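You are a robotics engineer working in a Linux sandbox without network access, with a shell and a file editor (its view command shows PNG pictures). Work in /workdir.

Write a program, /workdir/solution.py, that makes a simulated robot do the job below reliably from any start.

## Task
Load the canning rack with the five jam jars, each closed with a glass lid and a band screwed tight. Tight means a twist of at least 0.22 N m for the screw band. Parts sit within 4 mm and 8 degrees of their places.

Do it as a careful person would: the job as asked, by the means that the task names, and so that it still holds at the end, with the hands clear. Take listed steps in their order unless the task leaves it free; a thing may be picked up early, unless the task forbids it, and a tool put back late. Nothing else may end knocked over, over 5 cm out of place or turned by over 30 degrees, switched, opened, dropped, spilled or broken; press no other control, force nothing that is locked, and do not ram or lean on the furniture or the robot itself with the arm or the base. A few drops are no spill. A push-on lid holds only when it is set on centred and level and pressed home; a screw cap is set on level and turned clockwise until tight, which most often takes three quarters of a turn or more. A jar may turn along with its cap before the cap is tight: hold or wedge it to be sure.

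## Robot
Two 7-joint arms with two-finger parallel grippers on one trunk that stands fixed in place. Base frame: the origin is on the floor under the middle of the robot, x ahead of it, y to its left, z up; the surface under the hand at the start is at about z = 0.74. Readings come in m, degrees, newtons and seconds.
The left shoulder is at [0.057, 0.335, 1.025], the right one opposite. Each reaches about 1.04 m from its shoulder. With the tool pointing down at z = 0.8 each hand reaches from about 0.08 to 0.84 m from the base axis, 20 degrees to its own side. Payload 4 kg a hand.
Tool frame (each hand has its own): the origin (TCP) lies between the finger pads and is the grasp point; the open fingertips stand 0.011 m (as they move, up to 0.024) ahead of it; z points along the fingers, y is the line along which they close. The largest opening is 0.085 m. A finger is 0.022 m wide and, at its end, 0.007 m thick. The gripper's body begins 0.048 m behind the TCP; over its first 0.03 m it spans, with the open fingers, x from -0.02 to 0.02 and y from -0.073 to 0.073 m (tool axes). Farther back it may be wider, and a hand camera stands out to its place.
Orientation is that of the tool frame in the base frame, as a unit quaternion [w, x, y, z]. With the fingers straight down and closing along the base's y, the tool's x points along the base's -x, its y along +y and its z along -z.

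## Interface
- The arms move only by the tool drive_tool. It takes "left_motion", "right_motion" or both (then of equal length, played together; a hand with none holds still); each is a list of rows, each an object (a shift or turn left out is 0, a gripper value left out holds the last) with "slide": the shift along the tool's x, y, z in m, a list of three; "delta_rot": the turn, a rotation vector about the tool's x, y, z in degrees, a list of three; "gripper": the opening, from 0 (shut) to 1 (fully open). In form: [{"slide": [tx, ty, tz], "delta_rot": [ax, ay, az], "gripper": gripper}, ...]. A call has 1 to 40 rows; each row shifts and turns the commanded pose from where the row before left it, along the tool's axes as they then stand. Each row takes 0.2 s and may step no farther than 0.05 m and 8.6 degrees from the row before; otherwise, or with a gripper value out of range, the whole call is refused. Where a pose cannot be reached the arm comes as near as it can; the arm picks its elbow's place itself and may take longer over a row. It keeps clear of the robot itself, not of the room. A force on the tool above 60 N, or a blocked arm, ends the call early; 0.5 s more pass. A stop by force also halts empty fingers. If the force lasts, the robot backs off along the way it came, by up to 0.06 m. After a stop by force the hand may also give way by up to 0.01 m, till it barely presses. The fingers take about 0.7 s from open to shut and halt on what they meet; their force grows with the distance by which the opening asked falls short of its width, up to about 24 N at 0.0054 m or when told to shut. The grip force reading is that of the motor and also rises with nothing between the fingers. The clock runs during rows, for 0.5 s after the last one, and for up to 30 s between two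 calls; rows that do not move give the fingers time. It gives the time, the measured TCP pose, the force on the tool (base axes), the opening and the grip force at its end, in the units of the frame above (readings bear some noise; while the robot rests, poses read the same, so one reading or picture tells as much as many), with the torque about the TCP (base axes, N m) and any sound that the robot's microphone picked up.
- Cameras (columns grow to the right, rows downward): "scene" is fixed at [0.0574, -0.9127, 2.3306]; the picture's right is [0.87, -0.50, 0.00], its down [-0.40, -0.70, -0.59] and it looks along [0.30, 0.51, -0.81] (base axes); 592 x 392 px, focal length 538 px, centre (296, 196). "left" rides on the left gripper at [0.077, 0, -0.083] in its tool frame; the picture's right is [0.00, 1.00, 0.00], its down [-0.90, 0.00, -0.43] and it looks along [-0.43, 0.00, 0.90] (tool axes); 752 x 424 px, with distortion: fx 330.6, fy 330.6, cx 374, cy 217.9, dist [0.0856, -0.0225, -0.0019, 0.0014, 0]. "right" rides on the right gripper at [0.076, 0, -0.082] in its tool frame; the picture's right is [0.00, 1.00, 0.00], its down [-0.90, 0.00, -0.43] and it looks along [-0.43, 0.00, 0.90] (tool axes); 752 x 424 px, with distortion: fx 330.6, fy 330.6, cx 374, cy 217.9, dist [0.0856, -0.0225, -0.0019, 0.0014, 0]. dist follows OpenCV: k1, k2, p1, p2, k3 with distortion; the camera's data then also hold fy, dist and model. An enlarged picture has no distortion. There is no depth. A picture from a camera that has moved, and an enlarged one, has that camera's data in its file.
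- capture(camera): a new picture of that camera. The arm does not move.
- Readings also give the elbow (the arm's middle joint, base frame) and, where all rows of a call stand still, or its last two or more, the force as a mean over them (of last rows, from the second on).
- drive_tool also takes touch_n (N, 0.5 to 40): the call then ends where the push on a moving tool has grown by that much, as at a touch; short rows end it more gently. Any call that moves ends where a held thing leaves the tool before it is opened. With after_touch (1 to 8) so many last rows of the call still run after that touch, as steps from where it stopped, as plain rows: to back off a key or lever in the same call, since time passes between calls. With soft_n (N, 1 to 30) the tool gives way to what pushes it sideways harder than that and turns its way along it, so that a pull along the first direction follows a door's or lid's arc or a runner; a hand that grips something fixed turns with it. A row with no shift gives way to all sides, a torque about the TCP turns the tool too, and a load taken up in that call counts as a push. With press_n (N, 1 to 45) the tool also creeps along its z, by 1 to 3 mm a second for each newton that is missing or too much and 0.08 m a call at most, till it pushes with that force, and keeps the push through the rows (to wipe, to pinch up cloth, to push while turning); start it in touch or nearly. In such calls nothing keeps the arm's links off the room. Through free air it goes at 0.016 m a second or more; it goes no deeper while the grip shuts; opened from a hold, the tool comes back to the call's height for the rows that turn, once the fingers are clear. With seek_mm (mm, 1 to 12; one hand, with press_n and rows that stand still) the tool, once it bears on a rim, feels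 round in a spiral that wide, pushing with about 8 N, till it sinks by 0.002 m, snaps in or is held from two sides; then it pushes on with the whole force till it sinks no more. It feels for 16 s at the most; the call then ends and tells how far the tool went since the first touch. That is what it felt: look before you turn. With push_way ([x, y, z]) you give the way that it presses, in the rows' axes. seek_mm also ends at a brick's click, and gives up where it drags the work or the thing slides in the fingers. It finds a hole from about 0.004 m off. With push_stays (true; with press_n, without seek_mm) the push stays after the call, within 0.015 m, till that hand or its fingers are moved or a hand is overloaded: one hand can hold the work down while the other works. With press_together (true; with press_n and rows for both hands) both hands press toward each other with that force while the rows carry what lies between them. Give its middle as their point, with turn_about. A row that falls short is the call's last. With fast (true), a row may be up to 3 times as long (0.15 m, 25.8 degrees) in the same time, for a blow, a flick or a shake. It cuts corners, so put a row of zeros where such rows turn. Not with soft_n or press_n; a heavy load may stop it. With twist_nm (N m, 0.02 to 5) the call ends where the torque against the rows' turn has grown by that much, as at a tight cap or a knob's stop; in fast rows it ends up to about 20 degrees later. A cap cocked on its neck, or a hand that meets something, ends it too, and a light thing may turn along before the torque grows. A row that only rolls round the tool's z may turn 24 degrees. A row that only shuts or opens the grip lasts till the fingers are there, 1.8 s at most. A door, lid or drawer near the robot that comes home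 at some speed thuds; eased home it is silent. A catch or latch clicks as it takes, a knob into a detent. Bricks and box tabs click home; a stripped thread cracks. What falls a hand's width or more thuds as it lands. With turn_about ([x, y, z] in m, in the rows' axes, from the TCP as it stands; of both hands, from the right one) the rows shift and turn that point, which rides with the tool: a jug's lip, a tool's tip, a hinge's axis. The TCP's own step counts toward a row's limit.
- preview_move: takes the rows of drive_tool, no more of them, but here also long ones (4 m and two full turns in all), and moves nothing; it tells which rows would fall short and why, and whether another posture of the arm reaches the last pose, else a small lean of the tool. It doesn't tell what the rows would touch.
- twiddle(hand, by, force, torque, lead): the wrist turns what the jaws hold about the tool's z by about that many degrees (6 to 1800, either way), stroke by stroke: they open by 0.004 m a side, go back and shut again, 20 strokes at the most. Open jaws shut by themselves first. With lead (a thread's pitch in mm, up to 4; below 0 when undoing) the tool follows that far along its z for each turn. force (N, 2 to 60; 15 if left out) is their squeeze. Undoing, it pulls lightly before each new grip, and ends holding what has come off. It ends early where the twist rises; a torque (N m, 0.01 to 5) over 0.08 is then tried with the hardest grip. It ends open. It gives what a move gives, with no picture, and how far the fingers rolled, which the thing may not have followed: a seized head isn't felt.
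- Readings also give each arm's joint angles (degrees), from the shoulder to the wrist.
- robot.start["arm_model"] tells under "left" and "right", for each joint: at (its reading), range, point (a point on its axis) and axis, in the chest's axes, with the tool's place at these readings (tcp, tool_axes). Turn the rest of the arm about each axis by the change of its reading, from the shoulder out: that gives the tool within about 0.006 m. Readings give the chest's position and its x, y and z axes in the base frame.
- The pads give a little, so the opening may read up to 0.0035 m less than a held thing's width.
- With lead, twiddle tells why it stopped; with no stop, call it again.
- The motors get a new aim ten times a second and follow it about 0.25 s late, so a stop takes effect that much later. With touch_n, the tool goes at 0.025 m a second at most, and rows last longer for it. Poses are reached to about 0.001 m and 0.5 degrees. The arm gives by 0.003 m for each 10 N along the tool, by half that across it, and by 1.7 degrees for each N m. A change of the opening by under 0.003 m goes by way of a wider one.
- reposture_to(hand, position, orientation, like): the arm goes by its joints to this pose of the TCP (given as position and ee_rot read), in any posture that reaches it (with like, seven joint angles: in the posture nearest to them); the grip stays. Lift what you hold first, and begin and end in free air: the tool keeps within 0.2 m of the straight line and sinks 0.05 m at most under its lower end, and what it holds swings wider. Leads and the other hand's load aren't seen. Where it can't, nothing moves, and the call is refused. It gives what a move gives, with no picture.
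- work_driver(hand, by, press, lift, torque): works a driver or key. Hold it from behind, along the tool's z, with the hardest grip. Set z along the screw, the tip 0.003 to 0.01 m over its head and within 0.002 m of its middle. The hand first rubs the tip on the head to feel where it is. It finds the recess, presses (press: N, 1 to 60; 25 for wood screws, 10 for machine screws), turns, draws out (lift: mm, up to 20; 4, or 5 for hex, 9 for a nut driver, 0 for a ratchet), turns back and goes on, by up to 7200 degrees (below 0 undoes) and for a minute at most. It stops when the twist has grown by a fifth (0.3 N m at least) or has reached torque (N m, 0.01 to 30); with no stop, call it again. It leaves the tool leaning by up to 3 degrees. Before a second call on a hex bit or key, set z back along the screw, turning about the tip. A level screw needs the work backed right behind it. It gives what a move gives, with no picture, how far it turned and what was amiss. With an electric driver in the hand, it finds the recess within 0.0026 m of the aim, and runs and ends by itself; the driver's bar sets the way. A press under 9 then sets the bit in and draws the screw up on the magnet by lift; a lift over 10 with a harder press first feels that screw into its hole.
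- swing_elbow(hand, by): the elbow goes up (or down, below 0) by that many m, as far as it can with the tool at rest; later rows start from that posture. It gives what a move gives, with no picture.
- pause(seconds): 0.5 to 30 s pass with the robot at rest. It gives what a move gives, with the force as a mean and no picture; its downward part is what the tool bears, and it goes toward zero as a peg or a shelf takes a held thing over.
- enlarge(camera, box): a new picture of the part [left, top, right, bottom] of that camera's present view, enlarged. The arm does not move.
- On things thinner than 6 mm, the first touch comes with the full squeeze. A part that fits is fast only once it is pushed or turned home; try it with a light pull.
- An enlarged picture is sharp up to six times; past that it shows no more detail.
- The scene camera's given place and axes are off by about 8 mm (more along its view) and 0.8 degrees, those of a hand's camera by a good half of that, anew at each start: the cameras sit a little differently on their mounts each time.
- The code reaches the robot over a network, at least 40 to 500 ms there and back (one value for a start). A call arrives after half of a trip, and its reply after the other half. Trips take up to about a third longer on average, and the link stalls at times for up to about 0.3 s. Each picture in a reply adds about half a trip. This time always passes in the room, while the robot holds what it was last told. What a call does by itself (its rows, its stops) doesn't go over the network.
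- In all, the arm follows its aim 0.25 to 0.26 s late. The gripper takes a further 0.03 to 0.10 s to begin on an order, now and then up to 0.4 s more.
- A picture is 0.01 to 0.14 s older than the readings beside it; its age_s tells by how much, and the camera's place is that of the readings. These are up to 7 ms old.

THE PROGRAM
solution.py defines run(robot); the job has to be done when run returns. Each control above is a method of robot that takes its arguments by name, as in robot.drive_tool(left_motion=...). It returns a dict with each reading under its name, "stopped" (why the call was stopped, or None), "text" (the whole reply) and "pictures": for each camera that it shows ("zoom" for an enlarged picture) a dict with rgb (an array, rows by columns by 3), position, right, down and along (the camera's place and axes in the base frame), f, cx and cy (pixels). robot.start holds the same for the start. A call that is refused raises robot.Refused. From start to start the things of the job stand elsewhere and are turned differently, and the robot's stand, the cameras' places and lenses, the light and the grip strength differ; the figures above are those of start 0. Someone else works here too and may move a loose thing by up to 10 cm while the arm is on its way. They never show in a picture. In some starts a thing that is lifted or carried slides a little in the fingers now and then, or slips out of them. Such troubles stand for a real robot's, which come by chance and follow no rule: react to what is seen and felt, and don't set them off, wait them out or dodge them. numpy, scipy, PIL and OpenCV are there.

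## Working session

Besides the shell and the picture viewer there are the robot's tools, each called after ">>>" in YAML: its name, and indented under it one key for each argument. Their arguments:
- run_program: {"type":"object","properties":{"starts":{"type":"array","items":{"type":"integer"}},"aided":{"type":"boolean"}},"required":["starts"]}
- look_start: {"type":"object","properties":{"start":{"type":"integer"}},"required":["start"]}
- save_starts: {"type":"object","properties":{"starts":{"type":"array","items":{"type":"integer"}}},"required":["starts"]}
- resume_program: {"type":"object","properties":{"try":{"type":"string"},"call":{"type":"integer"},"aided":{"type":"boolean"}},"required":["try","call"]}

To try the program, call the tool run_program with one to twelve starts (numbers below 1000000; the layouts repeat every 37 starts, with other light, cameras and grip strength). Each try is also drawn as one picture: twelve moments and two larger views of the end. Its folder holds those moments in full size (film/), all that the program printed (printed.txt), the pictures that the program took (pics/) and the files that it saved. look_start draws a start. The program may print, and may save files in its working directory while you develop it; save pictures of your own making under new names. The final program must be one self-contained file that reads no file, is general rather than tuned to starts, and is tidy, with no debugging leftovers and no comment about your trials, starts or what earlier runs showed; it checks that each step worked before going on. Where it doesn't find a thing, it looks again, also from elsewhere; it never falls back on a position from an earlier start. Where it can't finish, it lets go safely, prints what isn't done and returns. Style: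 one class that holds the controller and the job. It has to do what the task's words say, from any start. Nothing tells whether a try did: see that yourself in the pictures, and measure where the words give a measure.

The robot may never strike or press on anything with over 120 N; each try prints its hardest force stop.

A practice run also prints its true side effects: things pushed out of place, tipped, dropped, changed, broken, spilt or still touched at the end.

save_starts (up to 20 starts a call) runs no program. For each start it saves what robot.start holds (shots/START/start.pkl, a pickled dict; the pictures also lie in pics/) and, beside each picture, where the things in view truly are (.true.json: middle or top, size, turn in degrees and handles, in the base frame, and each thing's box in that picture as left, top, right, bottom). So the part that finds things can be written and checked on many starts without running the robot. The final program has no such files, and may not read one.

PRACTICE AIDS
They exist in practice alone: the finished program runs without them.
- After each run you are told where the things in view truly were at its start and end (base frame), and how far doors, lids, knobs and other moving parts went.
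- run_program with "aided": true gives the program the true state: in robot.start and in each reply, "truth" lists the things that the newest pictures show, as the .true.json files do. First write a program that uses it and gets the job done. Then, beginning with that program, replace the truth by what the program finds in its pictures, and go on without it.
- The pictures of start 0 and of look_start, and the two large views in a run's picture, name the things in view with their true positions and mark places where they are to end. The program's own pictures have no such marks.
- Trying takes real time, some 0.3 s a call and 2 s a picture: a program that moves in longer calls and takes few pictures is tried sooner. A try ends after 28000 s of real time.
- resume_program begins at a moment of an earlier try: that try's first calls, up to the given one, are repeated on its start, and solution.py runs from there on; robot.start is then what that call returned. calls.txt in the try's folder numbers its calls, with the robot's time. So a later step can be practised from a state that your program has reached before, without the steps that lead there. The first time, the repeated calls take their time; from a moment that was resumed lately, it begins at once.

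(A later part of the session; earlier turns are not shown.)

>>> run_program:
  starts: [100,101,102,103,104,105,106,107,108,109]
  aided: false

```text
start 100: the program ran to its end; ended at 1400 s after 644 calls; force stops 0; side effects: none; picture: runs/026_start100/film.png
truly, at the start (base frame, m): canning rack middle [0.657, 0.107, 0.757], turned -88.0 degrees; apricot jam jar middle [0.42, 0.283, 0.783], turned 100.0 degrees; glass jar lid middle [0.574, -0.07, 0.748], turned 63.0 degrees; apricot jam jar middle [0.527, 0.536, 0.783], turned -3.0 degrees; glass jar lid middle [0.617, -0.284, 0.748], turned -100.0 degrees; apricot jam jar middle [0.531, 0.31, 0.783], turned 135.0 degrees; glass jar lid middle [0.885, -0.216, 0.748], turned -27.0 degrees; apricot jam jar middle [0.759, 0.402, 0.783], turned -36.0 degrees; glass jar lid middle [0.476, 0.185, 0.748], turned -81.0 degrees; apricot jam jar middle [0.732, 0.274, 0.783], turned -137.0 degrees; glass jar lid middle [0.632, -0.166, 0.748], turned -110.0 degrees; screw band middle [0.466, -0.4, 0.752], turned 20.0 degrees; screw band middle [0.663, -0.075, 0.752], turned 172.0 degrees; screw band middle [0.811, -0.109, 0.752], turned -179.0 degrees; screw band middle [0.769, -0.191, 0.752], turned -93.0 degrees; screw band middle [0.706, -0.34, 0.752], turned -1.0 degrees
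truly, at the end (base frame, m): canning rack middle [0.657, 0.107, 0.757], turned -88.0 degrees; apricot jam jar middle [0.677, 0.173, 0.788], turned -44.0 degrees; glass jar lid middle [0.726, 0.11, 0.832], turned -31.0 degrees; apricot jam jar middle [0.602, 0.065, 0.788], turned 106.0 degrees; glass jar lid middle [0.602, 0.065, 0.832], turned 106.0 degrees; apricot jam jar middle [0.681, 0.04, 0.788], turned 150.0 degrees; glass jar lid middle [0.599, 0.146, 0.832], turned -121.0 degrees; apricot jam jar middle [0.6, 0.146, 0.788], turned -178.0 degrees; glass jar lid middle [0.682, 0.04, 0.832], turned -49.0 degrees; apricot jam jar middle [0.726, 0.109, 0.788], turned 96.0 degrees; glass jar lid middle [0.678, 0.173, 0.832], turned 164.0 degrees; screw band middle [0.726, 0.109, 0.831], turned 20.0 degrees; screw band middle [0.681, 0.04, 0.831], turned -93.0 degrees; screw band middle [0.6, 0.146, 0.831], turned 100.0 degrees; screw band middle [0.602, 0.065, 0.831], turned 131.0 degrees; screw band middle [0.677, 0.173, 0.831], turned -28.0 degrees
At 1142.0 s: the band does not go down at the lidded jar
Done: five jars are closed tight and stand in the rack.

start 101: the program ran to its end; ended at 1260 s after 564 calls; force stops 0; side effects: none; picture: runs/026_start101/film.png
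truly, at the start (base frame, m): canning rack middle [0.684, 0.144, 0.757], turned -178.0 degrees; apricot jam jar middle [0.452, 0.09, 0.783], turned -1.0 degrees; glass jar lid middle [0.638, -0.271, 0.748], turned -1.0 degrees; apricot jam jar middle [0.584, 0.411, 0.783], turned 22.0 degrees; glass jar lid middle [0.545, -0.096, 0.748], turned -28.0 degrees; apricot jam jar middle [0.449, 0.29, 0.783], turned 34.0 degrees; glass jar lid middle [0.385, -0.364, 0.748], turned 25.0 degrees; apricot jam jar middle [0.696, 0.328, 0.783], turned 79.0 degrees; glass jar lid middle [0.471, 0.201, 0.748], turned 82.0 degrees; apricot jam jar middle [0.67, 0.48, 0.783], turned -4.0 degrees; glass jar lid middle [0.533, -0.377, 0.748], turned -132.0 degrees; screw band middle [0.312, -0.135, 0.752], turned 169.0 degrees; screw band middle [0.467, -0.183, 0.752], turned -52.0 degrees; screw band middle [0.648, -0.15, 0.752], turned -63.0 degrees; screw band middle [0.715, -0.03, 0.752], turned 10.0 degrees; screw band middle [0.872, -0.155, 0.752], turned -31.0 degrees
truly, at the end (base frame, m): canning rack middle [0.684, 0.144, 0.757], turned -178.0 degrees; apricot jam jar middle [0.751, 0.124, 0.788], turned -13.0 degrees; glass jar lid middle [0.686, 0.074, 0.832], turned 9.0 degrees; apricot jam jar middle [0.64, 0.198, 0.788], turned -17.0 degrees; glass jar lid middle [0.751, 0.124, 0.832], turned -21.0 degrees; apricot jam jar middle [0.685, 0.074, 0.788], turned -25.0 degrees; glass jar lid middle [0.617, 0.121, 0.832], turned -2.0 degrees; apricot jam jar middle [0.723, 0.201, 0.788], turned -109.0 degrees; glass jar lid middle [0.723, 0.202, 0.832], turned -59.0 degrees; apricot jam jar middle [0.617, 0.121, 0.788], turned -106.0 degrees; glass jar lid middle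 [0.641, 0.199, 0.832], turned -78.0 degrees; screw band middle [0.723, 0.201, 0.831], turned 63.0 degrees; screw band middle [0.751, 0.124, 0.831], turned 3.0 degrees; screw band middle [0.685, 0.074, 0.831], turned -23.0 degrees; screw band middle [0.64, 0.198, 0.831], turned 41.0 degrees; screw band middle [0.617, 0.121, 0.831], turned -158.0 degrees
Done: five jars are closed tight and stand in the rack.

start 102: the program ran to its end; ended at 949 s after 513 calls; force stops 0; side effects: none; picture: runs/026_start102/film.png
truly, at the start (base frame, m): canning rack middle [0.57, -0.051, 0.757], turned -2.0 degrees; apricot jam jar middle [0.611, 0.134, 0.783], turned 115.0 degrees; glass jar lid middle [0.583, -0.305, 0.748], turned -151.0 degrees; apricot jam jar middle [0.657, 0.286, 0.783], turned -88.0 degrees; glass jar lid middle [0.784, -0.556, 0.748], turned 10.0 degrees; apricot jam jar middle [0.373, 0.209, 0.783], turned 180.0 degrees; glass jar lid middle [0.69, -0.251, 0.748], turned 28.0 degrees; apricot jam jar middle [0.733, 0.139, 0.783], turned 89.0 degrees; glass jar lid middle [0.414, -0.442, 0.748], turned -177.0 degrees; apricot jam jar middle [0.513, 0.129, 0.783], turned 75.0 degrees; glass jar lid middle [0.725, -0.336, 0.748], turned 100.0 degrees; screw band middle [0.541, -0.217, 0.752], turned 119.0 degrees; screw band middle [0.453, -0.36, 0.752], turned -167.0 degrees; screw band middle [0.738, -0.095, 0.752], turned 114.0 degrees; screw band middle [0.806, -0.223, 0.752], turned 123.0 degrees; screw band middle [0.87, -0.373, 0.752], turned 152.0 degrees
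truly, at the end (base frame, m): canning rack middle [0.57, -0.051, 0.757], turned -2.0 degrees; apricot jam jar middle [0.505, -0.029, 0.788], turned -125.0 degrees; glass jar lid middle [0.638, -0.034, 0.832], turned 53.0 degrees; screw band middle [0.638, -0.033, 0.831], turned 150.0 degrees
Done: five jars are closed tight and stand in the rack.

start 103: the program ran to its end; ended at 1211 s after 568 calls; force stops 0; side effects: none; picture: runs/026_start103/film.png
truly, at the start (base frame, m): canning rack middle [0.61, 0.05, 0.757], turned -90.0 degrees; apricot jam jar middle [0.428, 0.113, 0.783], turned -48.0 degrees; glass jar lid middle [0.397, 0.008, 0.748], turned -71.0 degrees; apricot jam jar middle [0.483, 0.372, 0.783], turned 66.0 degrees; glass jar lid middle [0.763, -0.057, 0.748], turned -76.0 degrees; apricot jam jar middle [0.582, 0.228, 0.783], turned -49.0 degrees; glass jar lid middle [0.345, -0.194, 0.748], turned 7.0 degrees; apricot jam jar middle [0.765, 0.235, 0.783], turned -88.0 degrees; glass jar lid middle [0.71, -0.283, 0.748], turned 152.0 degrees; apricot jam jar middle [0.745, 0.341, 0.783], turned -172.0 degrees; glass jar lid middle [0.559, -0.285, 0.748], turned -124.0 degrees; screw band middle [0.758, -0.428, 0.752], turned 99.0 degrees; screw band middle [0.548, -0.424, 0.752], turned -122.0 degrees; screw band middle [0.635, -0.149, 0.752], turned 86.0 degrees; screw band middle [0.752, -0.164, 0.752], turned -163.0 degrees; screw band middle [0.448, -0.159, 0.752], turned -7.0 degrees
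truly, at the end (base frame, m): canning rack middle [0.61, 0.05, 0.757], turned -90.0 degrees; apricot jam jar middle [0.679, 0.05, 0.788], turned -74.0 degrees; glass jar lid middle [0.679, 0.051, 0.832], turned -68.0 degrees; apricot jam jar middle [0.631, -0.017, 0.788], turned -6.0 degrees; glass jar lid middle [0.554, 0.089, 0.832], turned -64.0 degrees; apricot jam jar middle [0.631, 0.117, 0.788], turned -75.0 degrees; glass jar lid middle [0.631, 0.116, 0.832], turned 26.0 degrees; apricot jam jar middle [0.554, 0.09, 0.788], turned -126.0 degrees; glass jar lid middle [0.553, 0.008, 0.832], turned 140.0 degrees; apricot jam jar middle [0.553, 0.009, 0.788], turned 129.0 degrees; glass jar lid middle [0.631, -0.017, 0.832], turned -116.0 degrees; screw band middle [0.553, 0.009, 0.831], turned 139.0 degrees; screw band middle [0.631, -0.017, 0.831], turned -51.0 degrees; screw band middle [0.631, 0.117, 0.831], turned 149.0 degrees; screw band middle [0.554, 0.09, 0.831], turned -100.0 degrees; screw band middle [0.679, 0.05, 0.831], turned 30.0 degrees
At 247.1 s: stopped in row 5 (left hand): the held thing left the tool; the commanded pose is now the measured one
Done: five jars are closed tight and stand in the rack.

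start 104: the program ran to its end; ended at 1152 s after 577 calls; force stops 0; side effects: none; picture: runs/026_start104/film.png
truly, at the start (base frame, m): canning rack middle [0.672, 0.154, 0.757], turned 90.0 degrees; apricot jam jar middle [0.498, 0.106, 0.783], turned 62.0 degrees; glass jar lid middle [0.467, -0.126, 0.748], turned 41.0 degrees; apricot jam jar middle [0.431, 0.3, 0.783], turned 145.0 degrees; glass jar lid middle [0.625, -0.131, 0.748], turned 49.0 degrees; apricot jam jar middle [0.544, 0.424, 0.783], turned -7.0 degrees; glass jar lid middle [0.522, 0.025, 0.748], turned 102.0 degrees; apricot jam jar middle [0.485, 0.212, 0.783], turned 171.0 degrees; glass jar lid middle [0.608, -0.049, 0.748], turned 135.0 degrees; apricot jam jar middle [0.771, 0.341, 0.783], turned -44.0 degrees; glass jar lid middle [0.482, -0.318, 0.748], turned -27.0 degrees; screw band middle [0.544, -0.235, 0.752], turned 97.0 degrees; screw band middle [0.605, -0.314, 0.752], turned -97.0 degrees; screw band middle [0.724, -0.026, 0.752], turned 161.0 degrees; screw band middle [0.427, 0.003, 0.752], turned 46.0 degrees; screw band middle [0.747, -0.271, 0.752], turned -160.0 degrees
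truly, at the end (base frame, m): canning rack middle [0.672, 0.154, 0.757], turned 90.0 degrees; apricot jam jar middle [0.728, 0.196, 0.788], turned 71.0 degrees; glass jar lid middle [0.728, 0.115, 0.832], turned 15.0 degrees; apricot jam jar middle [0.651, 0.089, 0.788], turned -34.0 degrees; glass jar lid middle [0.651, 0.221, 0.832], turned 62.0 degrees; apricot jam jar middle [0.65, 0.221, 0.788], turned -43.0 degrees; glass jar lid middle [0.728, 0.196, 0.832], turned 108.0 degrees; apricot jam jar middle [0.728, 0.114, 0.788], turned 109.0 degrees; glass jar lid middle [0.65, 0.089, 0.832], turned -14.0 degrees; apricot jam jar middle [0.602, 0.155, 0.788], turned -79.0 degrees; glass jar lid middle [0.602, 0.156, 0.832], turned 16.0 degrees; screw band middle [0.728, 0.114, 0.831], turned 147.0 degrees; screw band middle [0.65, 0.221, 0.831], turned -4.0 degrees; screw band middle [0.651, 0.089, 0.831], turned 32.0 degrees; screw band middle [0.728, 0.196, 0.831], turned 101.0 degrees; screw band middle [0.602, 0.155, 0.831], turned -79.0 degrees
Done: five jars are closed tight and stand in the rack.

start 105: the program ran to its end; ended at 1159 s after 634 calls; force stops 0; side effects: none; picture: runs/026_start105/film.png
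truly, at the start (base frame, m): canning rack middle [0.6, 0.032, 0.757], turned 180.0 degrees; apricot jam jar middle [0.648, 0.198, 0.783], turned 46.0 degrees; glass jar lid middle [0.853, -0.058, 0.748], turned 153.0 degrees; apricot jam jar middle [0.822, 0.326, 0.783], turned -169.0 degrees; glass jar lid middle [0.4, -0.307, 0.748], turned 70.0 degrees; apricot jam jar middle [0.647, 0.294, 0.783], turned -23.0 degrees; glass jar lid middle [0.522, -0.499, 0.748], turned -154.0 degrees; apricot jam jar middle [0.408, 0.149, 0.783], turned -51.0 degrees; glass jar lid middle [0.422, -0.2, 0.748], turned 74.0 degrees; apricot jam jar middle [0.428, 0.26, 0.783], turned 107.0 degrees; glass jar lid middle [0.629, -0.324, 0.748], turned -15.0 degrees; screw band middle [0.69, -0.194, 0.752], turned 15.0 degrees; screw band middle [0.533, -0.4, 0.752], turned -100.0 degrees; screw band middle [0.694, -0.423, 0.752], turned 127.0 degrees; screw band middle [0.857, -0.236, 0.752], turned 166.0 degrees; screw band middle [0.551, -0.224, 0.752], turned 48.0 degrees
truly, at the end (base frame, m): canning rack middle [0.6, 0.032, 0.757], turned 180.0 degrees; apricot jam jar middle [0.6, -0.038, 0.788], turned 104.0 degrees; glass jar lid middle [0.533, 0.009, 0.832], turned 118.0 degrees; apricot jam jar middle [0.533, 0.01, 0.788], turned 79.0 degrees; glass jar lid middle [0.64, 0.088, 0.832], turned 65.0 degrees; apricot jam jar middle [0.558, 0.087, 0.788], turned -87.0 degrees; glass jar lid middle [0.557, 0.086, 0.832], turned -107.0 degrees; apricot jam jar middle [0.666, 0.01, 0.788], turned -69.0 degrees; glass jar lid middle [0.664, 0.01, 0.832], turned 82.0 degrees; apricot jam jar middle [0.641, 0.088, 0.788], turned 51.0 degrees; glass jar lid middle [0.6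, -0.038, 0.832], turned 50.0 degrees; screw band middle [0.641, 0.088, 0.831], turned 62.0 degrees; screw band middle [0.6, -0.038, 0.831], turned 12.0 degrees; screw band middle [0.558, 0.087, 0.831], turned -177.0 degrees; screw band middle [0.533, 0.01, 0.831], turned 171.0 degrees; screw band middle [0.666, 0.01, 0.831], turned 113.0 degrees
At 457.0 s: the jar touched down too soon
At 642.7 s: stopped in row 5 (right hand): the held thing left the tool; the commanded pose is now the measured one
At 950.2 s: the jar touched down too soon
Done: five jars are closed tight and stand in the rack.

start 106: the program ran to its end; ended at 1139 s after 585 calls; force stops 0; side effects: none; picture: runs/026_start106/film.png
truly, at the start (base frame, m): canning rack middle [0.66, 0.1, 0.757], turned -90.0 degrees; apricot jam jar middle [0.56, 0.253, 0.783], turned -2.0 degrees; glass jar lid middle [0.547, -0.065, 0.748], turned -169.0 degrees; apricot jam jar middle [0.718, 0.279, 0.783], turned 19.0 degrees; glass jar lid middle [0.393, -0.01, 0.748], turned -108.0 degrees; apricot jam jar middle [0.826, 0.33, 0.783], turned -142.0 degrees; glass jar lid middle [0.445, -0.198, 0.748], turned -40.0 degrees; apricot jam jar middle [0.826, 0.172, 0.783], turned -38.0 degrees; glass jar lid middle [0.734, -0.2, 0.748], turned 47.0 degrees; apricot jam jar middle [0.662, 0.439, 0.783], turned -7.0 degrees; glass jar lid middle [0.628, -0.193, 0.748], turned 82.0 degrees; screw band middle [0.825, -0.212, 0.752], turned 102.0 degrees; screw band middle [0.427, -0.381, 0.752], turned 115.0 degrees; screw band middle [0.696, -0.093, 0.752], turned -74.0 degrees; screw band middle [0.627, -0.295, 0.752], turned 105.0 degrees; screw band middle [0.785, -0.332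, 0.752], turned 148.0 degrees
truly, at the end (base frame, m): canning rack middle [0.66, 0.1, 0.757], turned -90.0 degrees; apricot jam jar middle [0.73, 0.101, 0.788], turned -74.0 degrees; glass jar lid middle [0.683, 0.169, 0.832], turned 100.0 degrees; apricot jam jar middle [0.682, 0.168, 0.788], turned -109.0 degrees; glass jar lid middle [0.731, 0.1, 0.832], turned -122.0 degrees; apricot jam jar middle [0.604, 0.143, 0.788], turned 156.0 degrees; glass jar lid middle [0.681, 0.033, 0.832], turned -54.0 degrees; apricot jam jar middle [0.603, 0.058, 0.788], turned -138.0 degrees; glass jar lid middle [0.604, 0.058, 0.832], turned 53.0 degrees; apricot jam jar middle [0.681, 0.033, 0.788], turned -84.0 degrees; glass jar lid middle [0.603, 0.143, 0.832], turned 122.0 degrees; screw band middle [0.603, 0.058, 0.831], turned 132.0 degrees; screw band middle [0.681, 0.033, 0.831], turned 177.0 degrees; screw band middle [0.73, 0.101, 0.831], turned -34.0 degrees; screw band middle [0.682, 0.168, 0.831], turned -44.0 degrees; screw band middle [0.604, 0.143, 0.831], turned -116.0 degrees
Done: five jars are closed tight and stand in the rack.

start 107: the program ran to its end; ended at 1155 s after 538 calls; force stops 0; side effects: none; picture: runs/026_start107/film.png
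truly, at the start (base frame, m): canning rack middle [0.693, 0.138, 0.757], turned -173.0 degrees; apricot jam jar middle [0.469, 0.356, 0.783], turned 146.0 degrees; glass jar lid middle [0.633, -0.11, 0.748], turned 173.0 degrees; apricot jam jar middle [0.423, 0.078, 0.783], turned -36.0 degrees; glass jar lid middle [0.314, -0.226, 0.748], turned 21.0 degrees; apricot jam jar middle [0.583, 0.368, 0.783], turned -58.0 degrees; glass jar lid middle [0.406, -0.247, 0.748], turned 94.0 degrees; apricot jam jar middle [0.515, 0.012, 0.783], turned 25.0 degrees; glass jar lid middle [0.43, -0.047, 0.748], turned 62.0 degrees; apricot jam jar middle [0.752, 0.316, 0.783], turned -72.0 degrees; glass jar lid middle [0.693, -0.4, 0.748], turned -6.0 degrees; screw band middle [0.612, -0.235, 0.752], turned 2.0 degrees; screw band middle [0.609, -0.428, 0.752], turned -159.0 degrees; screw band middle [0.521, -0.119, 0.752], turned 100.0 degrees; screw band middle [0.504, -0.279, 0.752], turned 35.0 degrees; screw band middle [0.766, -0.21, 0.752], turned -49.0 degrees
truly, at the end (base frame, m): canning rack middle [0.693, 0.138, 0.757], turned -173.0 degrees; apricot jam jar middle [0.629, 0.109, 0.788], turned -16.0 degrees; glass jar lid middle [0.646, 0.189, 0.832], turned -180.0 degrees; apricot jam jar middle [0.761, 0.125, 0.788], turned -33.0 degrees; glass jar lid middle [0.699, 0.069, 0.832], turned 11.0 degrees; apricot jam jar middle [0.7, 0.069, 0.788], turned -135.0 degrees; glass jar lid middle [0.728, 0.2, 0.832], turned 96.0 degrees; apricot jam jar middle [0.727, 0.199, 0.788], turned 7.0 degrees; glass jar lid middle [0.76, 0.126, 0.832], turned 39.0 degrees; apricot jam jar middle [0.645, 0.189, 0.788], turned -121.0 degrees; glass jar lid middle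 [0.63, 0.109, 0.832], turned -77.0 degrees; screw band middle [0.727, 0.199, 0.831], turned 51.0 degrees; screw band middle [0.645, 0.189, 0.831], turned -57.0 degrees; screw band middle [0.761, 0.125, 0.831], turned 153.0 degrees; screw band middle [0.7, 0.069, 0.831], turned 78.0 degrees; screw band middle [0.629, 0.109, 0.831], turned -97.0 degrees
Done: five jars are closed tight and stand in the rack.

start 108: the program ran to its end; ended at 1168 s after 525 calls; force stops 0; side effects: none; picture: runs/026_start108/film.png
truly, at the start (base frame, m): canning rack middle [0.61, -0.05, 0.757], turned -90.0 degrees; apricot jam jar middle [0.411, -0.039, 0.783], turned -115.0 degrees; glass jar lid middle [0.418, -0.138, 0.748], turned -155.0 degrees; apricot jam jar middle [0.529, 0.215, 0.783], turned 162.0 degrees; glass jar lid middle [0.894, -0.35, 0.748], turned 118.0 degrees; apricot jam jar middle [0.516, 0.114, 0.783], turned -32.0 degrees; glass jar lid middle [0.54, -0.212, 0.748], turned 157.0 degrees; apricot jam jar middle [0.583, 0.366, 0.783], turned -157.0 degrees; glass jar lid middle [0.524, -0.317, 0.748], turned -2.0 degrees; apricot jam jar middle [0.671, 0.14, 0.783], turned -48.0 degrees; glass jar lid middle [0.682, -0.267, 0.748], turned 143.0 degrees; screw band middle [0.489, -0.411, 0.752], turned -27.0 degrees; screw band middle [0.579, -0.478, 0.752], turned 180.0 degrees; screw band middle [0.706, -0.523, 0.752], turned 118.0 degrees; screw band middle [0.712, -0.364, 0.752], turned 101.0 degrees; screw band middle [0.386, -0.31, 0.752], turned 105.0 degrees
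truly, at the end (base frame, m): canning rack middle [0.61, -0.05, 0.757], turned -90.0 degrees; apricot jam jar middle [0.679, -0.05, 0.788], turned 51.0 degrees; glass jar lid middle [0.679, -0.049, 0.832], turned 6.0 degrees; apricot jam jar middle [0.631, 0.016, 0.788], turned 73.0 degrees; glass jar lid middle [0.553, -0.008, 0.832], turned 156.0 degrees; apricot jam jar middle [0.63, -0.116, 0.788], turned -72.0 degrees; glass jar lid middle [0.63, -0.115, 0.832], turned 147.0 degrees; apricot jam jar middle [0.553, -0.007, 0.788], turned 156.0 degrees; glass jar lid middle [0.553, -0.089, 0.832], turned -23.0 degrees; apricot jam jar middle [0.553, -0.09, 0.788], turned -131.0 degrees; glass jar lid middle [0.632, 0.017, 0.832], turned 95.0 degrees; screw band middle [0.631, 0.016, 0.831], turned -16.0 degrees; screw band middle [0.553, -0.09, 0.831], turned -145.0 degrees; screw band middle [0.553, -0.007, 0.831], turned -148.0 degrees; screw band middle [0.63, -0.116, 0.831], turned 147.0 degrees; screw band middle [0.679, -0.05, 0.831], turned -67.0 degrees
Done: five jars are closed tight and stand in the rack.

start 109: the program ran to its end; ended at 1116 s after 569 calls; force stops 0; side effects: none; picture: runs/026_start109/film.png
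truly, at the start (base frame, m): canning rack middle [0.607, 0.125, 0.757], turned -92.0 degrees; apricot jam jar middle [0.599, 0.516, 0.783], turned 131.0 degrees; glass jar lid middle [0.765, 0.069, 0.748], turned 159.0 degrees; apricot jam jar middle [0.504, 0.41, 0.783], turned 62.0 degrees; glass jar lid middle [0.517, -0.079, 0.748], turned 81.0 degrees; apricot jam jar middle [0.413, 0.399, 0.783], turned -107.0 degrees; glass jar lid middle [0.353, 0.052, 0.748], turned 1.0 degrees; apricot jam jar middle [0.764, 0.365, 0.783], turned -19.0 degrees; glass jar lid middle [0.775, -0.083, 0.748], turned 147.0 degrees; apricot jam jar middle [0.669, 0.339, 0.783], turned -139.0 degrees; glass jar lid middle [0.822, -0.286, 0.748], turned 47.0 degrees; screw band middle [0.666, -0.339, 0.752], turned -11.0 degrees; screw band middle [0.658, -0.153, 0.752], turned 8.0 degrees; screw band middle [0.64, -0.039, 0.752], turned -108.0 degrees; screw band middle [0.713, -0.247, 0.752], turned -67.0 degrees; screw band middle [0.46, -0.22, 0.752], turned -46.0 degrees
truly, at the end (base frame, m): canning rack middle [0.607, 0.125, 0.757], turned -92.0 degrees; apricot jam jar middle [0.552, 0.168, 0.788], turned 50.0 degrees; glass jar lid middle [0.625, 0.056, 0.832], turned 114.0 degrees; apricot jam jar middle [0.631, 0.189, 0.788], turned -92.0 degrees; glass jar lid middle [0.63, 0.19, 0.832], turned -22.0 degrees; apricot jam jar middle [0.626, 0.057, 0.788], turned 178.0 degrees; glass jar lid middle [0.677, 0.12, 0.832], turned 9.0 degrees; apricot jam jar middle [0.548, 0.086, 0.788], turned -83.0 degrees; glass jar lid middle [0.552, 0.167, 0.832], turned 145.0 degrees; apricot jam jar middle [0.677, 0.12, 0.788], turned -179.0 degrees; glass jar lid middle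 [0.549, 0.086, 0.832], turned 60.0 degrees; screw band middle [0.548, 0.086, 0.831], turned 46.0 degrees; screw band middle [0.626, 0.057, 0.831], turned 47.0 degrees; screw band middle [0.677, 0.12, 0.831], turned -56.0 degrees; screw band middle [0.552, 0.168, 0.831], turned -18.0 degrees; screw band middle [0.631, 0.189, 0.831], turned -124.0 degrees
Done: five jars are closed tight and stand in the rack.
```

View /workdir/runs/026_start102/film.png

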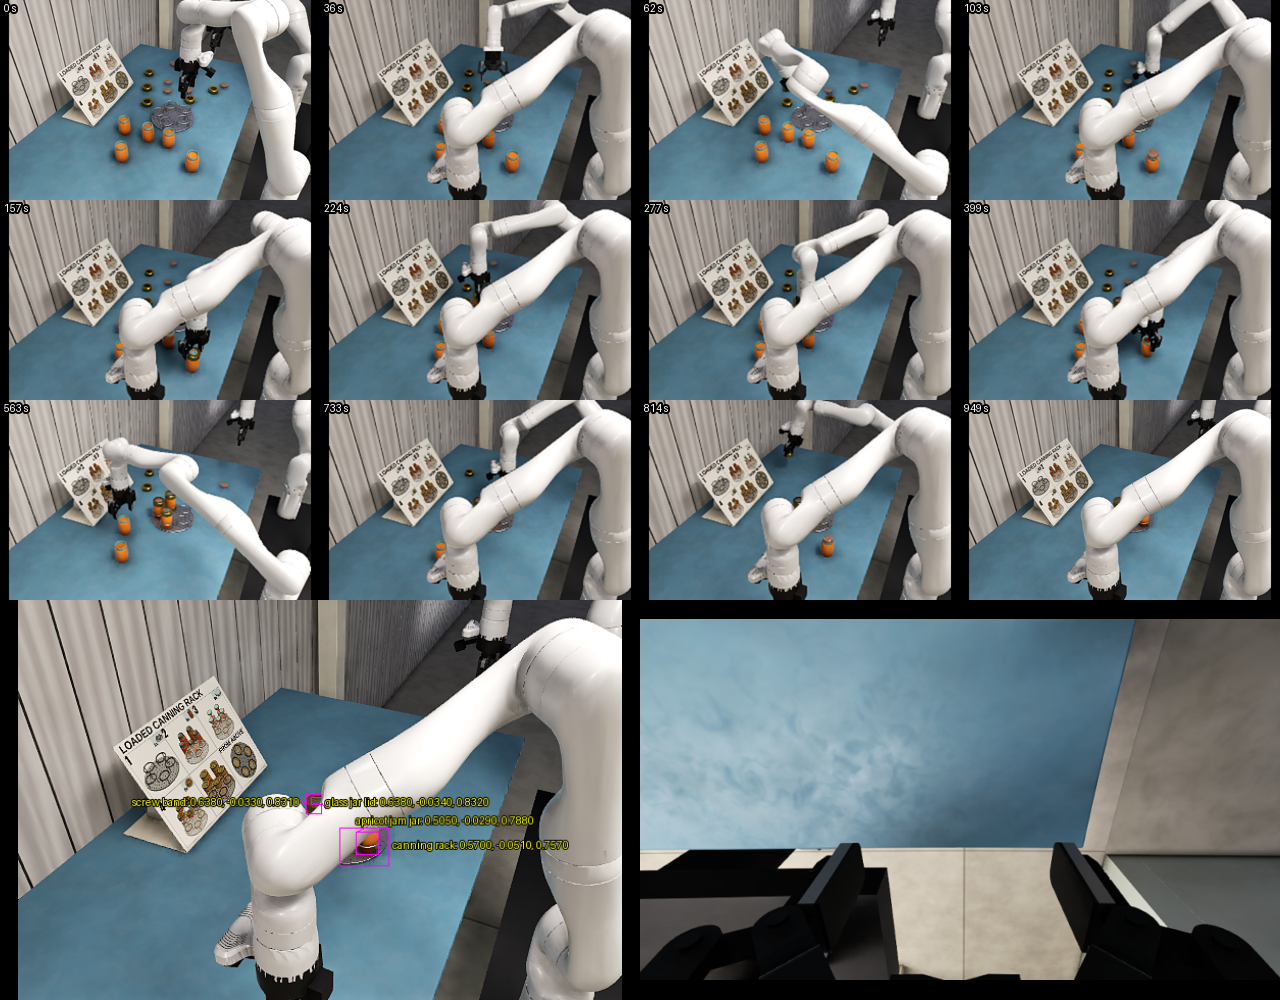

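```bash
cd /workdir && ls runs/026_start102 runs/026_start102/film && ls runs/026_start102/pics | tail -8 && tail -12 runs/026_start102/calls.txt | cut -c1-200; echo; grep -n "" runs/026_start105/calls.txt | awk 'NR<3' | cut -c1-300
```

```text
runs/026_start102:
calls.txt
film
film.png
pics
printed.txt
solution.py

runs/026_start102/film:
00_0s.png
01_36s.png
02_62s.png
03_103s.png
04_157s.png
05_224s.png
06_277s.png
07_399s.png
08_563s.png
09_733s.png
10_814s.png
11_949s.png
543_right.json
543_right.png
545_right.json
545_right.png
553_right.json
553_right.png
564_right.json
564_right.png
502 928.5 s drive_tool
503 929.2 s drive_tool
504 931.9 s drive_tool
505 932.6 s drive_tool
506 933.6 s drive_tool
507 934.6 s drive_tool
508 935.6 s drive_tool
509 939.9 s drive_tool
510 943.3 s drive_tool
511 943.4 s capture
512 945.0 s drive_tool
513 949.1 s drive_tool

1:1 0.8 s drive_tool
2:2 6.2 s drive_tool
```

```bash
cd /workdir && cat > tmp/last.py <<'EOF'
import sys, glob, cv2, numpy as np
ims=[]
for d in sorted(glob.glob(f'runs/{sys.argv[1]}_*')):
    p=sorted(glob.glob(d+'/pics/*.png'), key=lambda s:int(s.split('/')[-1].split('_')[0]))[-1]
    im=cv2.imread(p)[:, 150:600].copy()
    cv2.putText(im,d.split('_')[-1],(5,22),0,0.7,(0,255,255),2)
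    ims.append(im)
while len(ims)%4: ims.append(np.zeros_like(ims[0]))
cv2.imwrite(f'tmp/last_{sys.argv[1]}.png',np.vstack([np.hstack(ims[i:i+4]) for i in range(0,len(ims),4)]))
EOF
python tmp/last.py 026
```

```text
(no output)
```

View /workdir/tmp/last_026.png

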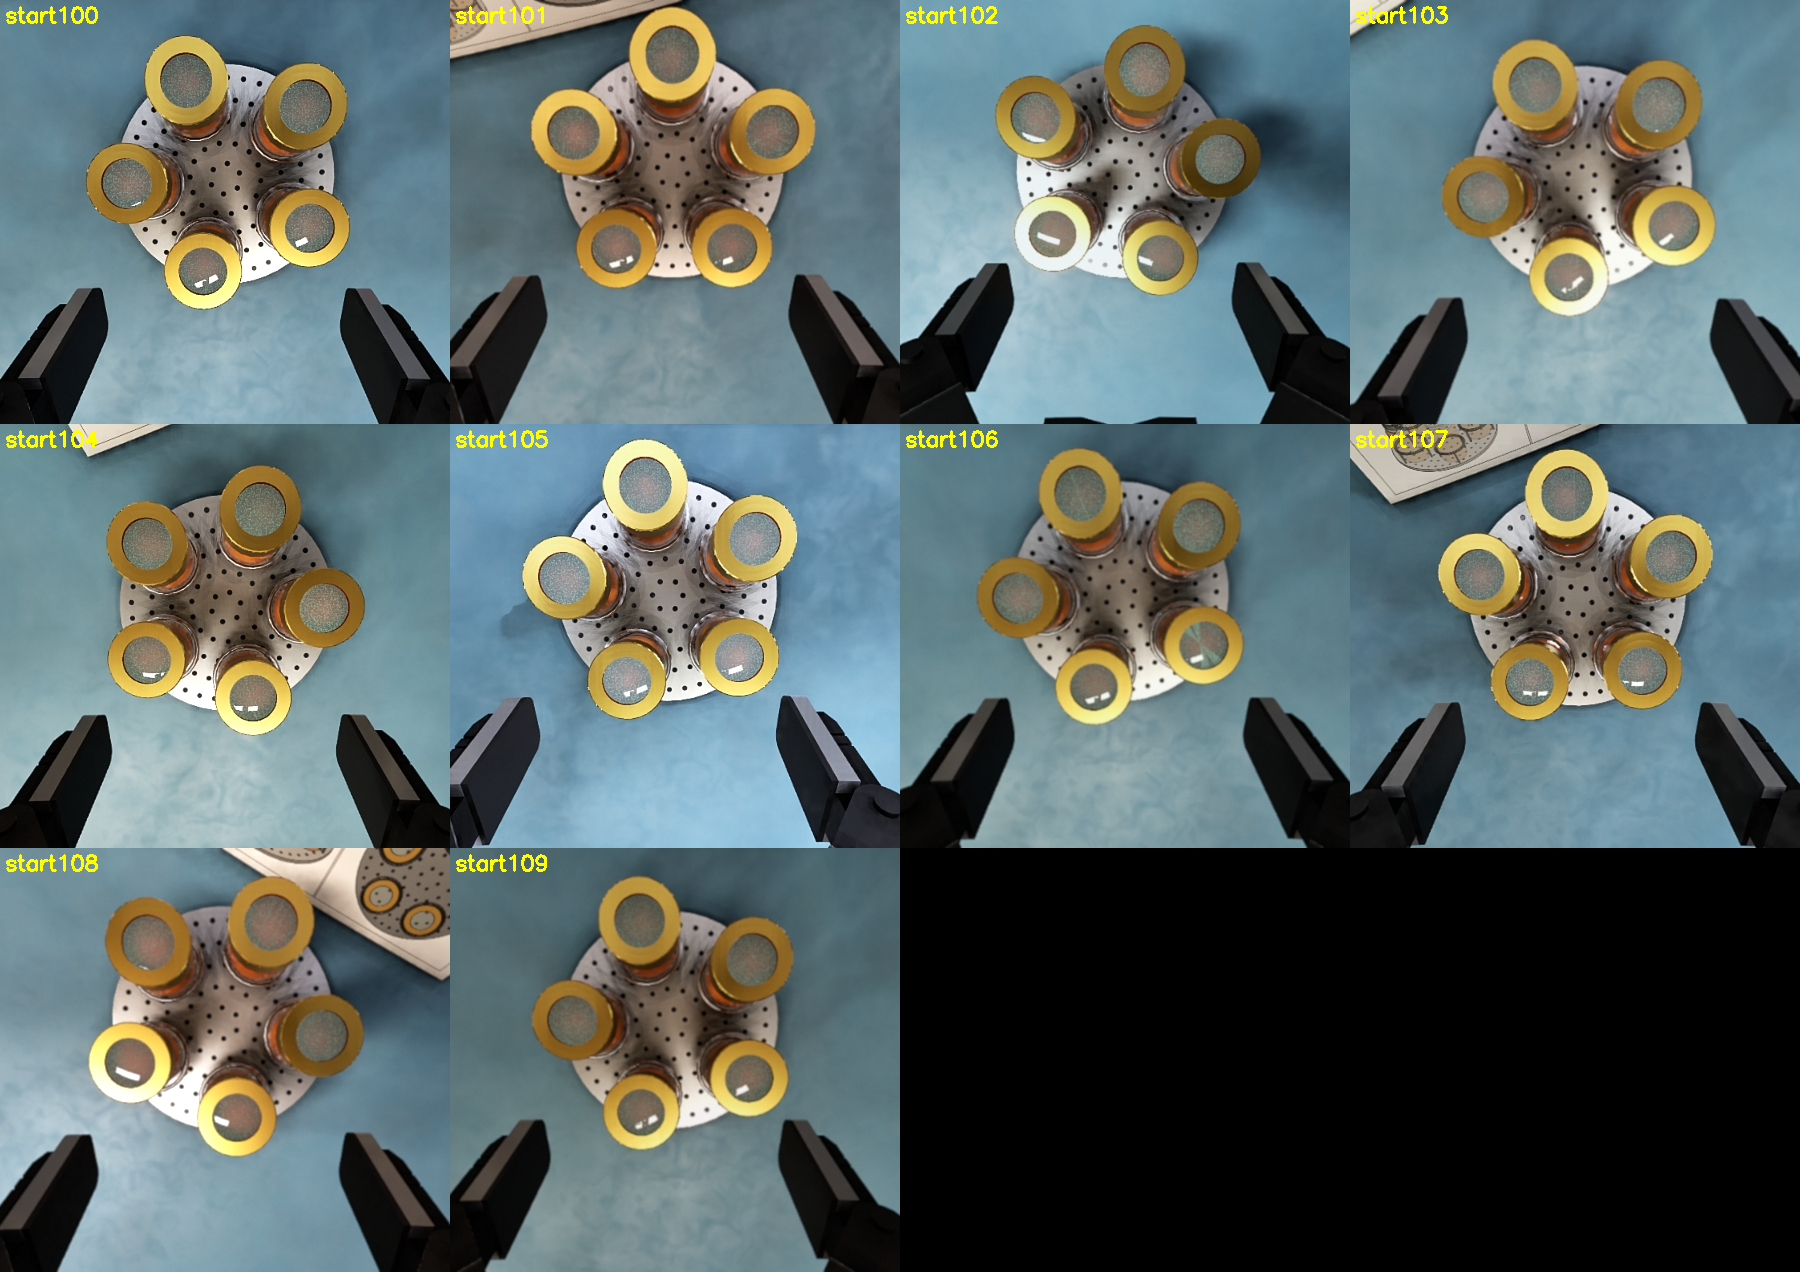

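```bash
cd /workdir && cat > tmp/around.py <<'EOF'
import sys, glob, cv2, numpy as np
def row(d,t,before=3,after=2):
    caps=[float(l.split()[1]) for l in open(d+'/calls.txt') if 'capture' in l]
    ps=sorted(glob.glob(d+'/pics/*.png'), key=lambda s:int(s.split('/')[-1].split('_')[0]))
    ps=ps[len(ps)-len(caps):]
    i=int(np.searchsorted(caps,t))
    out=[]
    for k in range(i-before,i+after):
        im=cv2.resize(cv2.imread(ps[k]),None,fx=0.53,fy=0.53,interpolation=cv2.INTER_AREA)
        cv2.putText(im,f"{d.split('_')[-1]} {caps[k]} {ps[k].split('/')[-1][:-4]}",(5,16),0,0.5,(0,255,255),1)
        out.append(im)
    return np.hstack(out)
a=sys.argv[1:]
cv2.imwrite('tmp/around.png',np.vstack([row('runs/'+d,float(t)) for d,t in zip(a[::2],a[1::2])]))
EOF
python tmp/around.py 026_start100 1142 026_start103 247.1 026_start105 457 026_start105 642.7 026_start105 950.2; awk '$2>1040 && $2<1215' runs/026_start100/calls.txt | grep capture
```

```text
472 1042.7 s capture
481 1060.8 s capture
483 1064.1 s capture
491 1079.0 s capture
500 1093.1 s capture
502 1095.5 s capture
508 1109.1 s capture
517 1121.3 s capture
526 1133.1 s capture
535 1147.8 s capture
547 1173.9 s capture
549 1178.2 s capture
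551 1182.1 s capture
553 1184.8 s capture
555 1187.2 s capture
558 1194.1 s capture
560 1197.2 s capture
562 1199.8 s capture
564 1202.1 s capture
566 1209.9 s capture
568 1212.3 s capture
```

View /workdir/tmp/around.png

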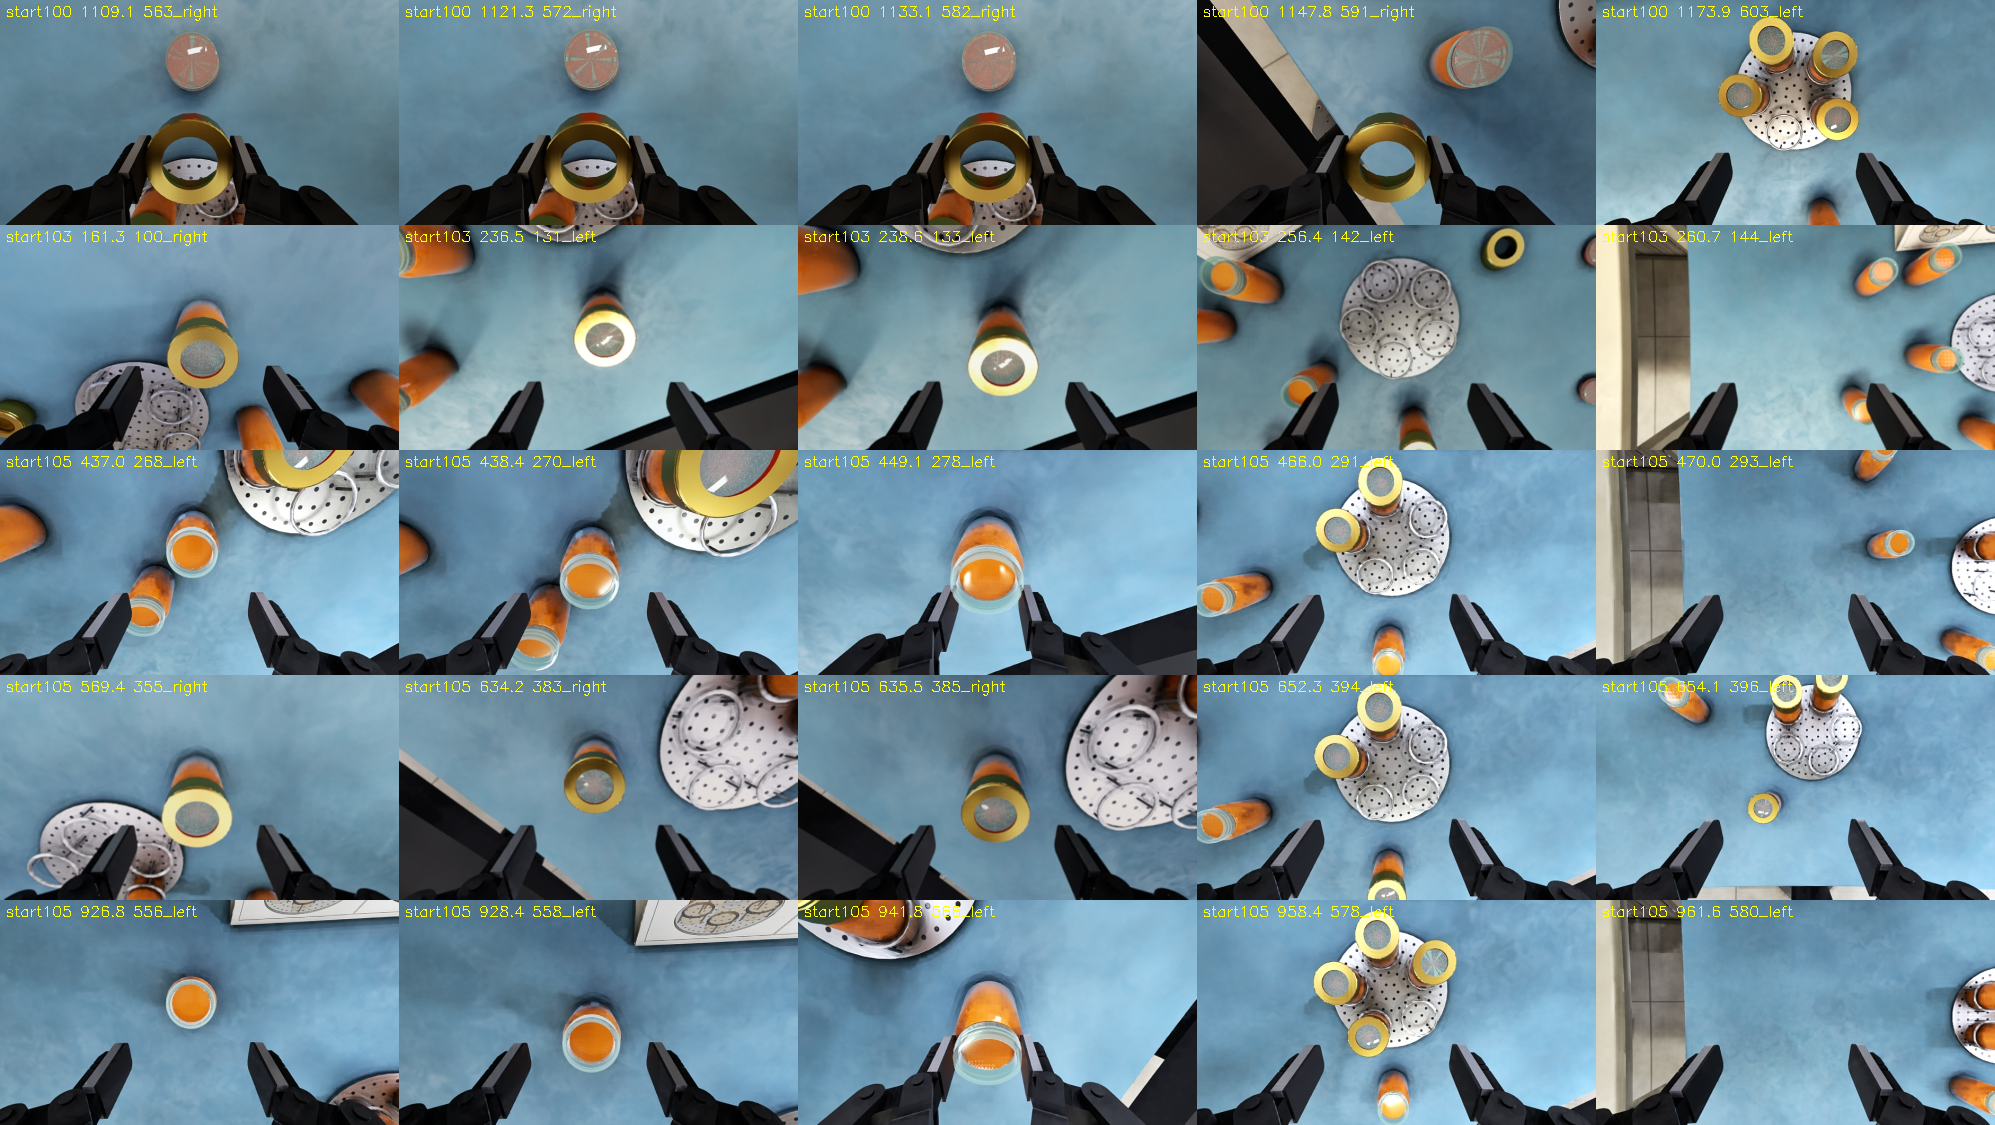

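View /workdir/runs/026_start102/film/00_0s.png

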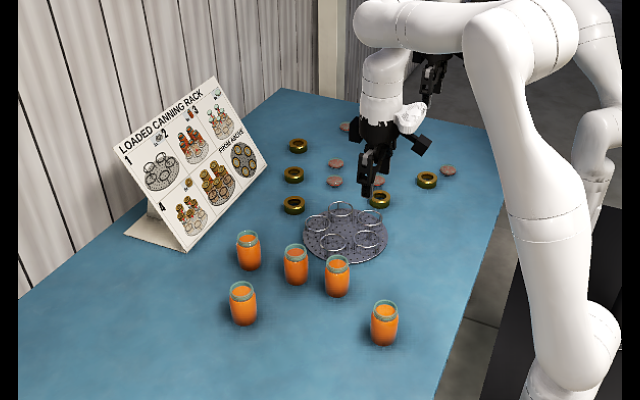

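```bash
cd /workdir && ls dev tmp | head -120; ls runs | head -40; for d in runs/00[1-6]_*; do echo "== $d"; head -c 500 $d/printed.txt; done 2>/dev/null | head -80
```

```text
dev:
a1.py
dump.py
e1.py
e2.py
e3.py
e4.py
e5.py
e6.py
e7.py
e8.py
ed.py
eye.py
fin.py
lib.py
logs.py
main.py
main_v1.py
main_v2.py
main_v3.py
main_v4.py
main_v5.py
mont.py
ov.py
rl.py
sm.py
tail.py
vis.py
x1.py

tmp:
a.png
around.png
around.py
b.png
bands.pkl
c1.py
c2.py
c3.py
c4.py
c5.py
c6.py
c7.py
c8.py
c9.py
corr2.npy
d1.py
d10.py
d2.py
d3.py
d4.py
d5.py
d6.py
d7.py
d8.py
d9.py
f1.py
f2.py
f3.py
g1.py
g2.py
g3.py
g4.py
h1.py
h2.py
h3.py
held.pkl
jars.pkl
k0.py
k1.py
k2.py
k3.py
k4.py
k5.py
k6.py
last.py
last_026.png
m1.py
m2.py
mounts.pkl
s1.py
s2.py
s3.py
s4.py
s5.py
s6.py
sc0.png
sc1.png
sc2.png
sc3.png
sum.py
t1.py
t2.py
t3.py
t4.py
w1.py
w2.py
w3.py
010_start1
010_start12
010_start6
011_start1
011_start12
011_start23
011_start6
012_start12
012_start2
012_start6
012_start7
013_start7
014_start5
014_start7
015_start0
015_start12
015_start30
015_start7
016_start5
017_start5
018_start5
019_start5
020_start10
020_start11
020_start13
020_start14
020_start3
020_start4
020_start8
020_start9
021_start5
022_start5
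023_start10
023_start11
023_start13
023_start14
023_start15
023_start16
023_start17
023_start4
== runs/00[1-6]_*
```

```bash
cd /workdir && cat > tmp/card.py <<'EOF'
import glob, cv2, numpy as np
best=[]
for p in glob.glob('runs/026_*/film/00_0s.png'):
    best.append(p)
im=cv2.imread('runs/026_start102/film/00_0s.png')
src=np.float32([[112,149],[216,76],[267,165],[187,253]]); dst=np.float32([[0,0],[900,0],[900,640],[0,640]])
cv2.imwrite('tmp/card.png',cv2.warpPerspective(im,cv2.getPerspectiveTransform(src,dst),(900,640),flags=cv2.INTER_CUBIC))
EOF
python tmp/card.py; ls runs/*/pics/*zoom* 2>/dev/null | head
```

```text
(no output)
```

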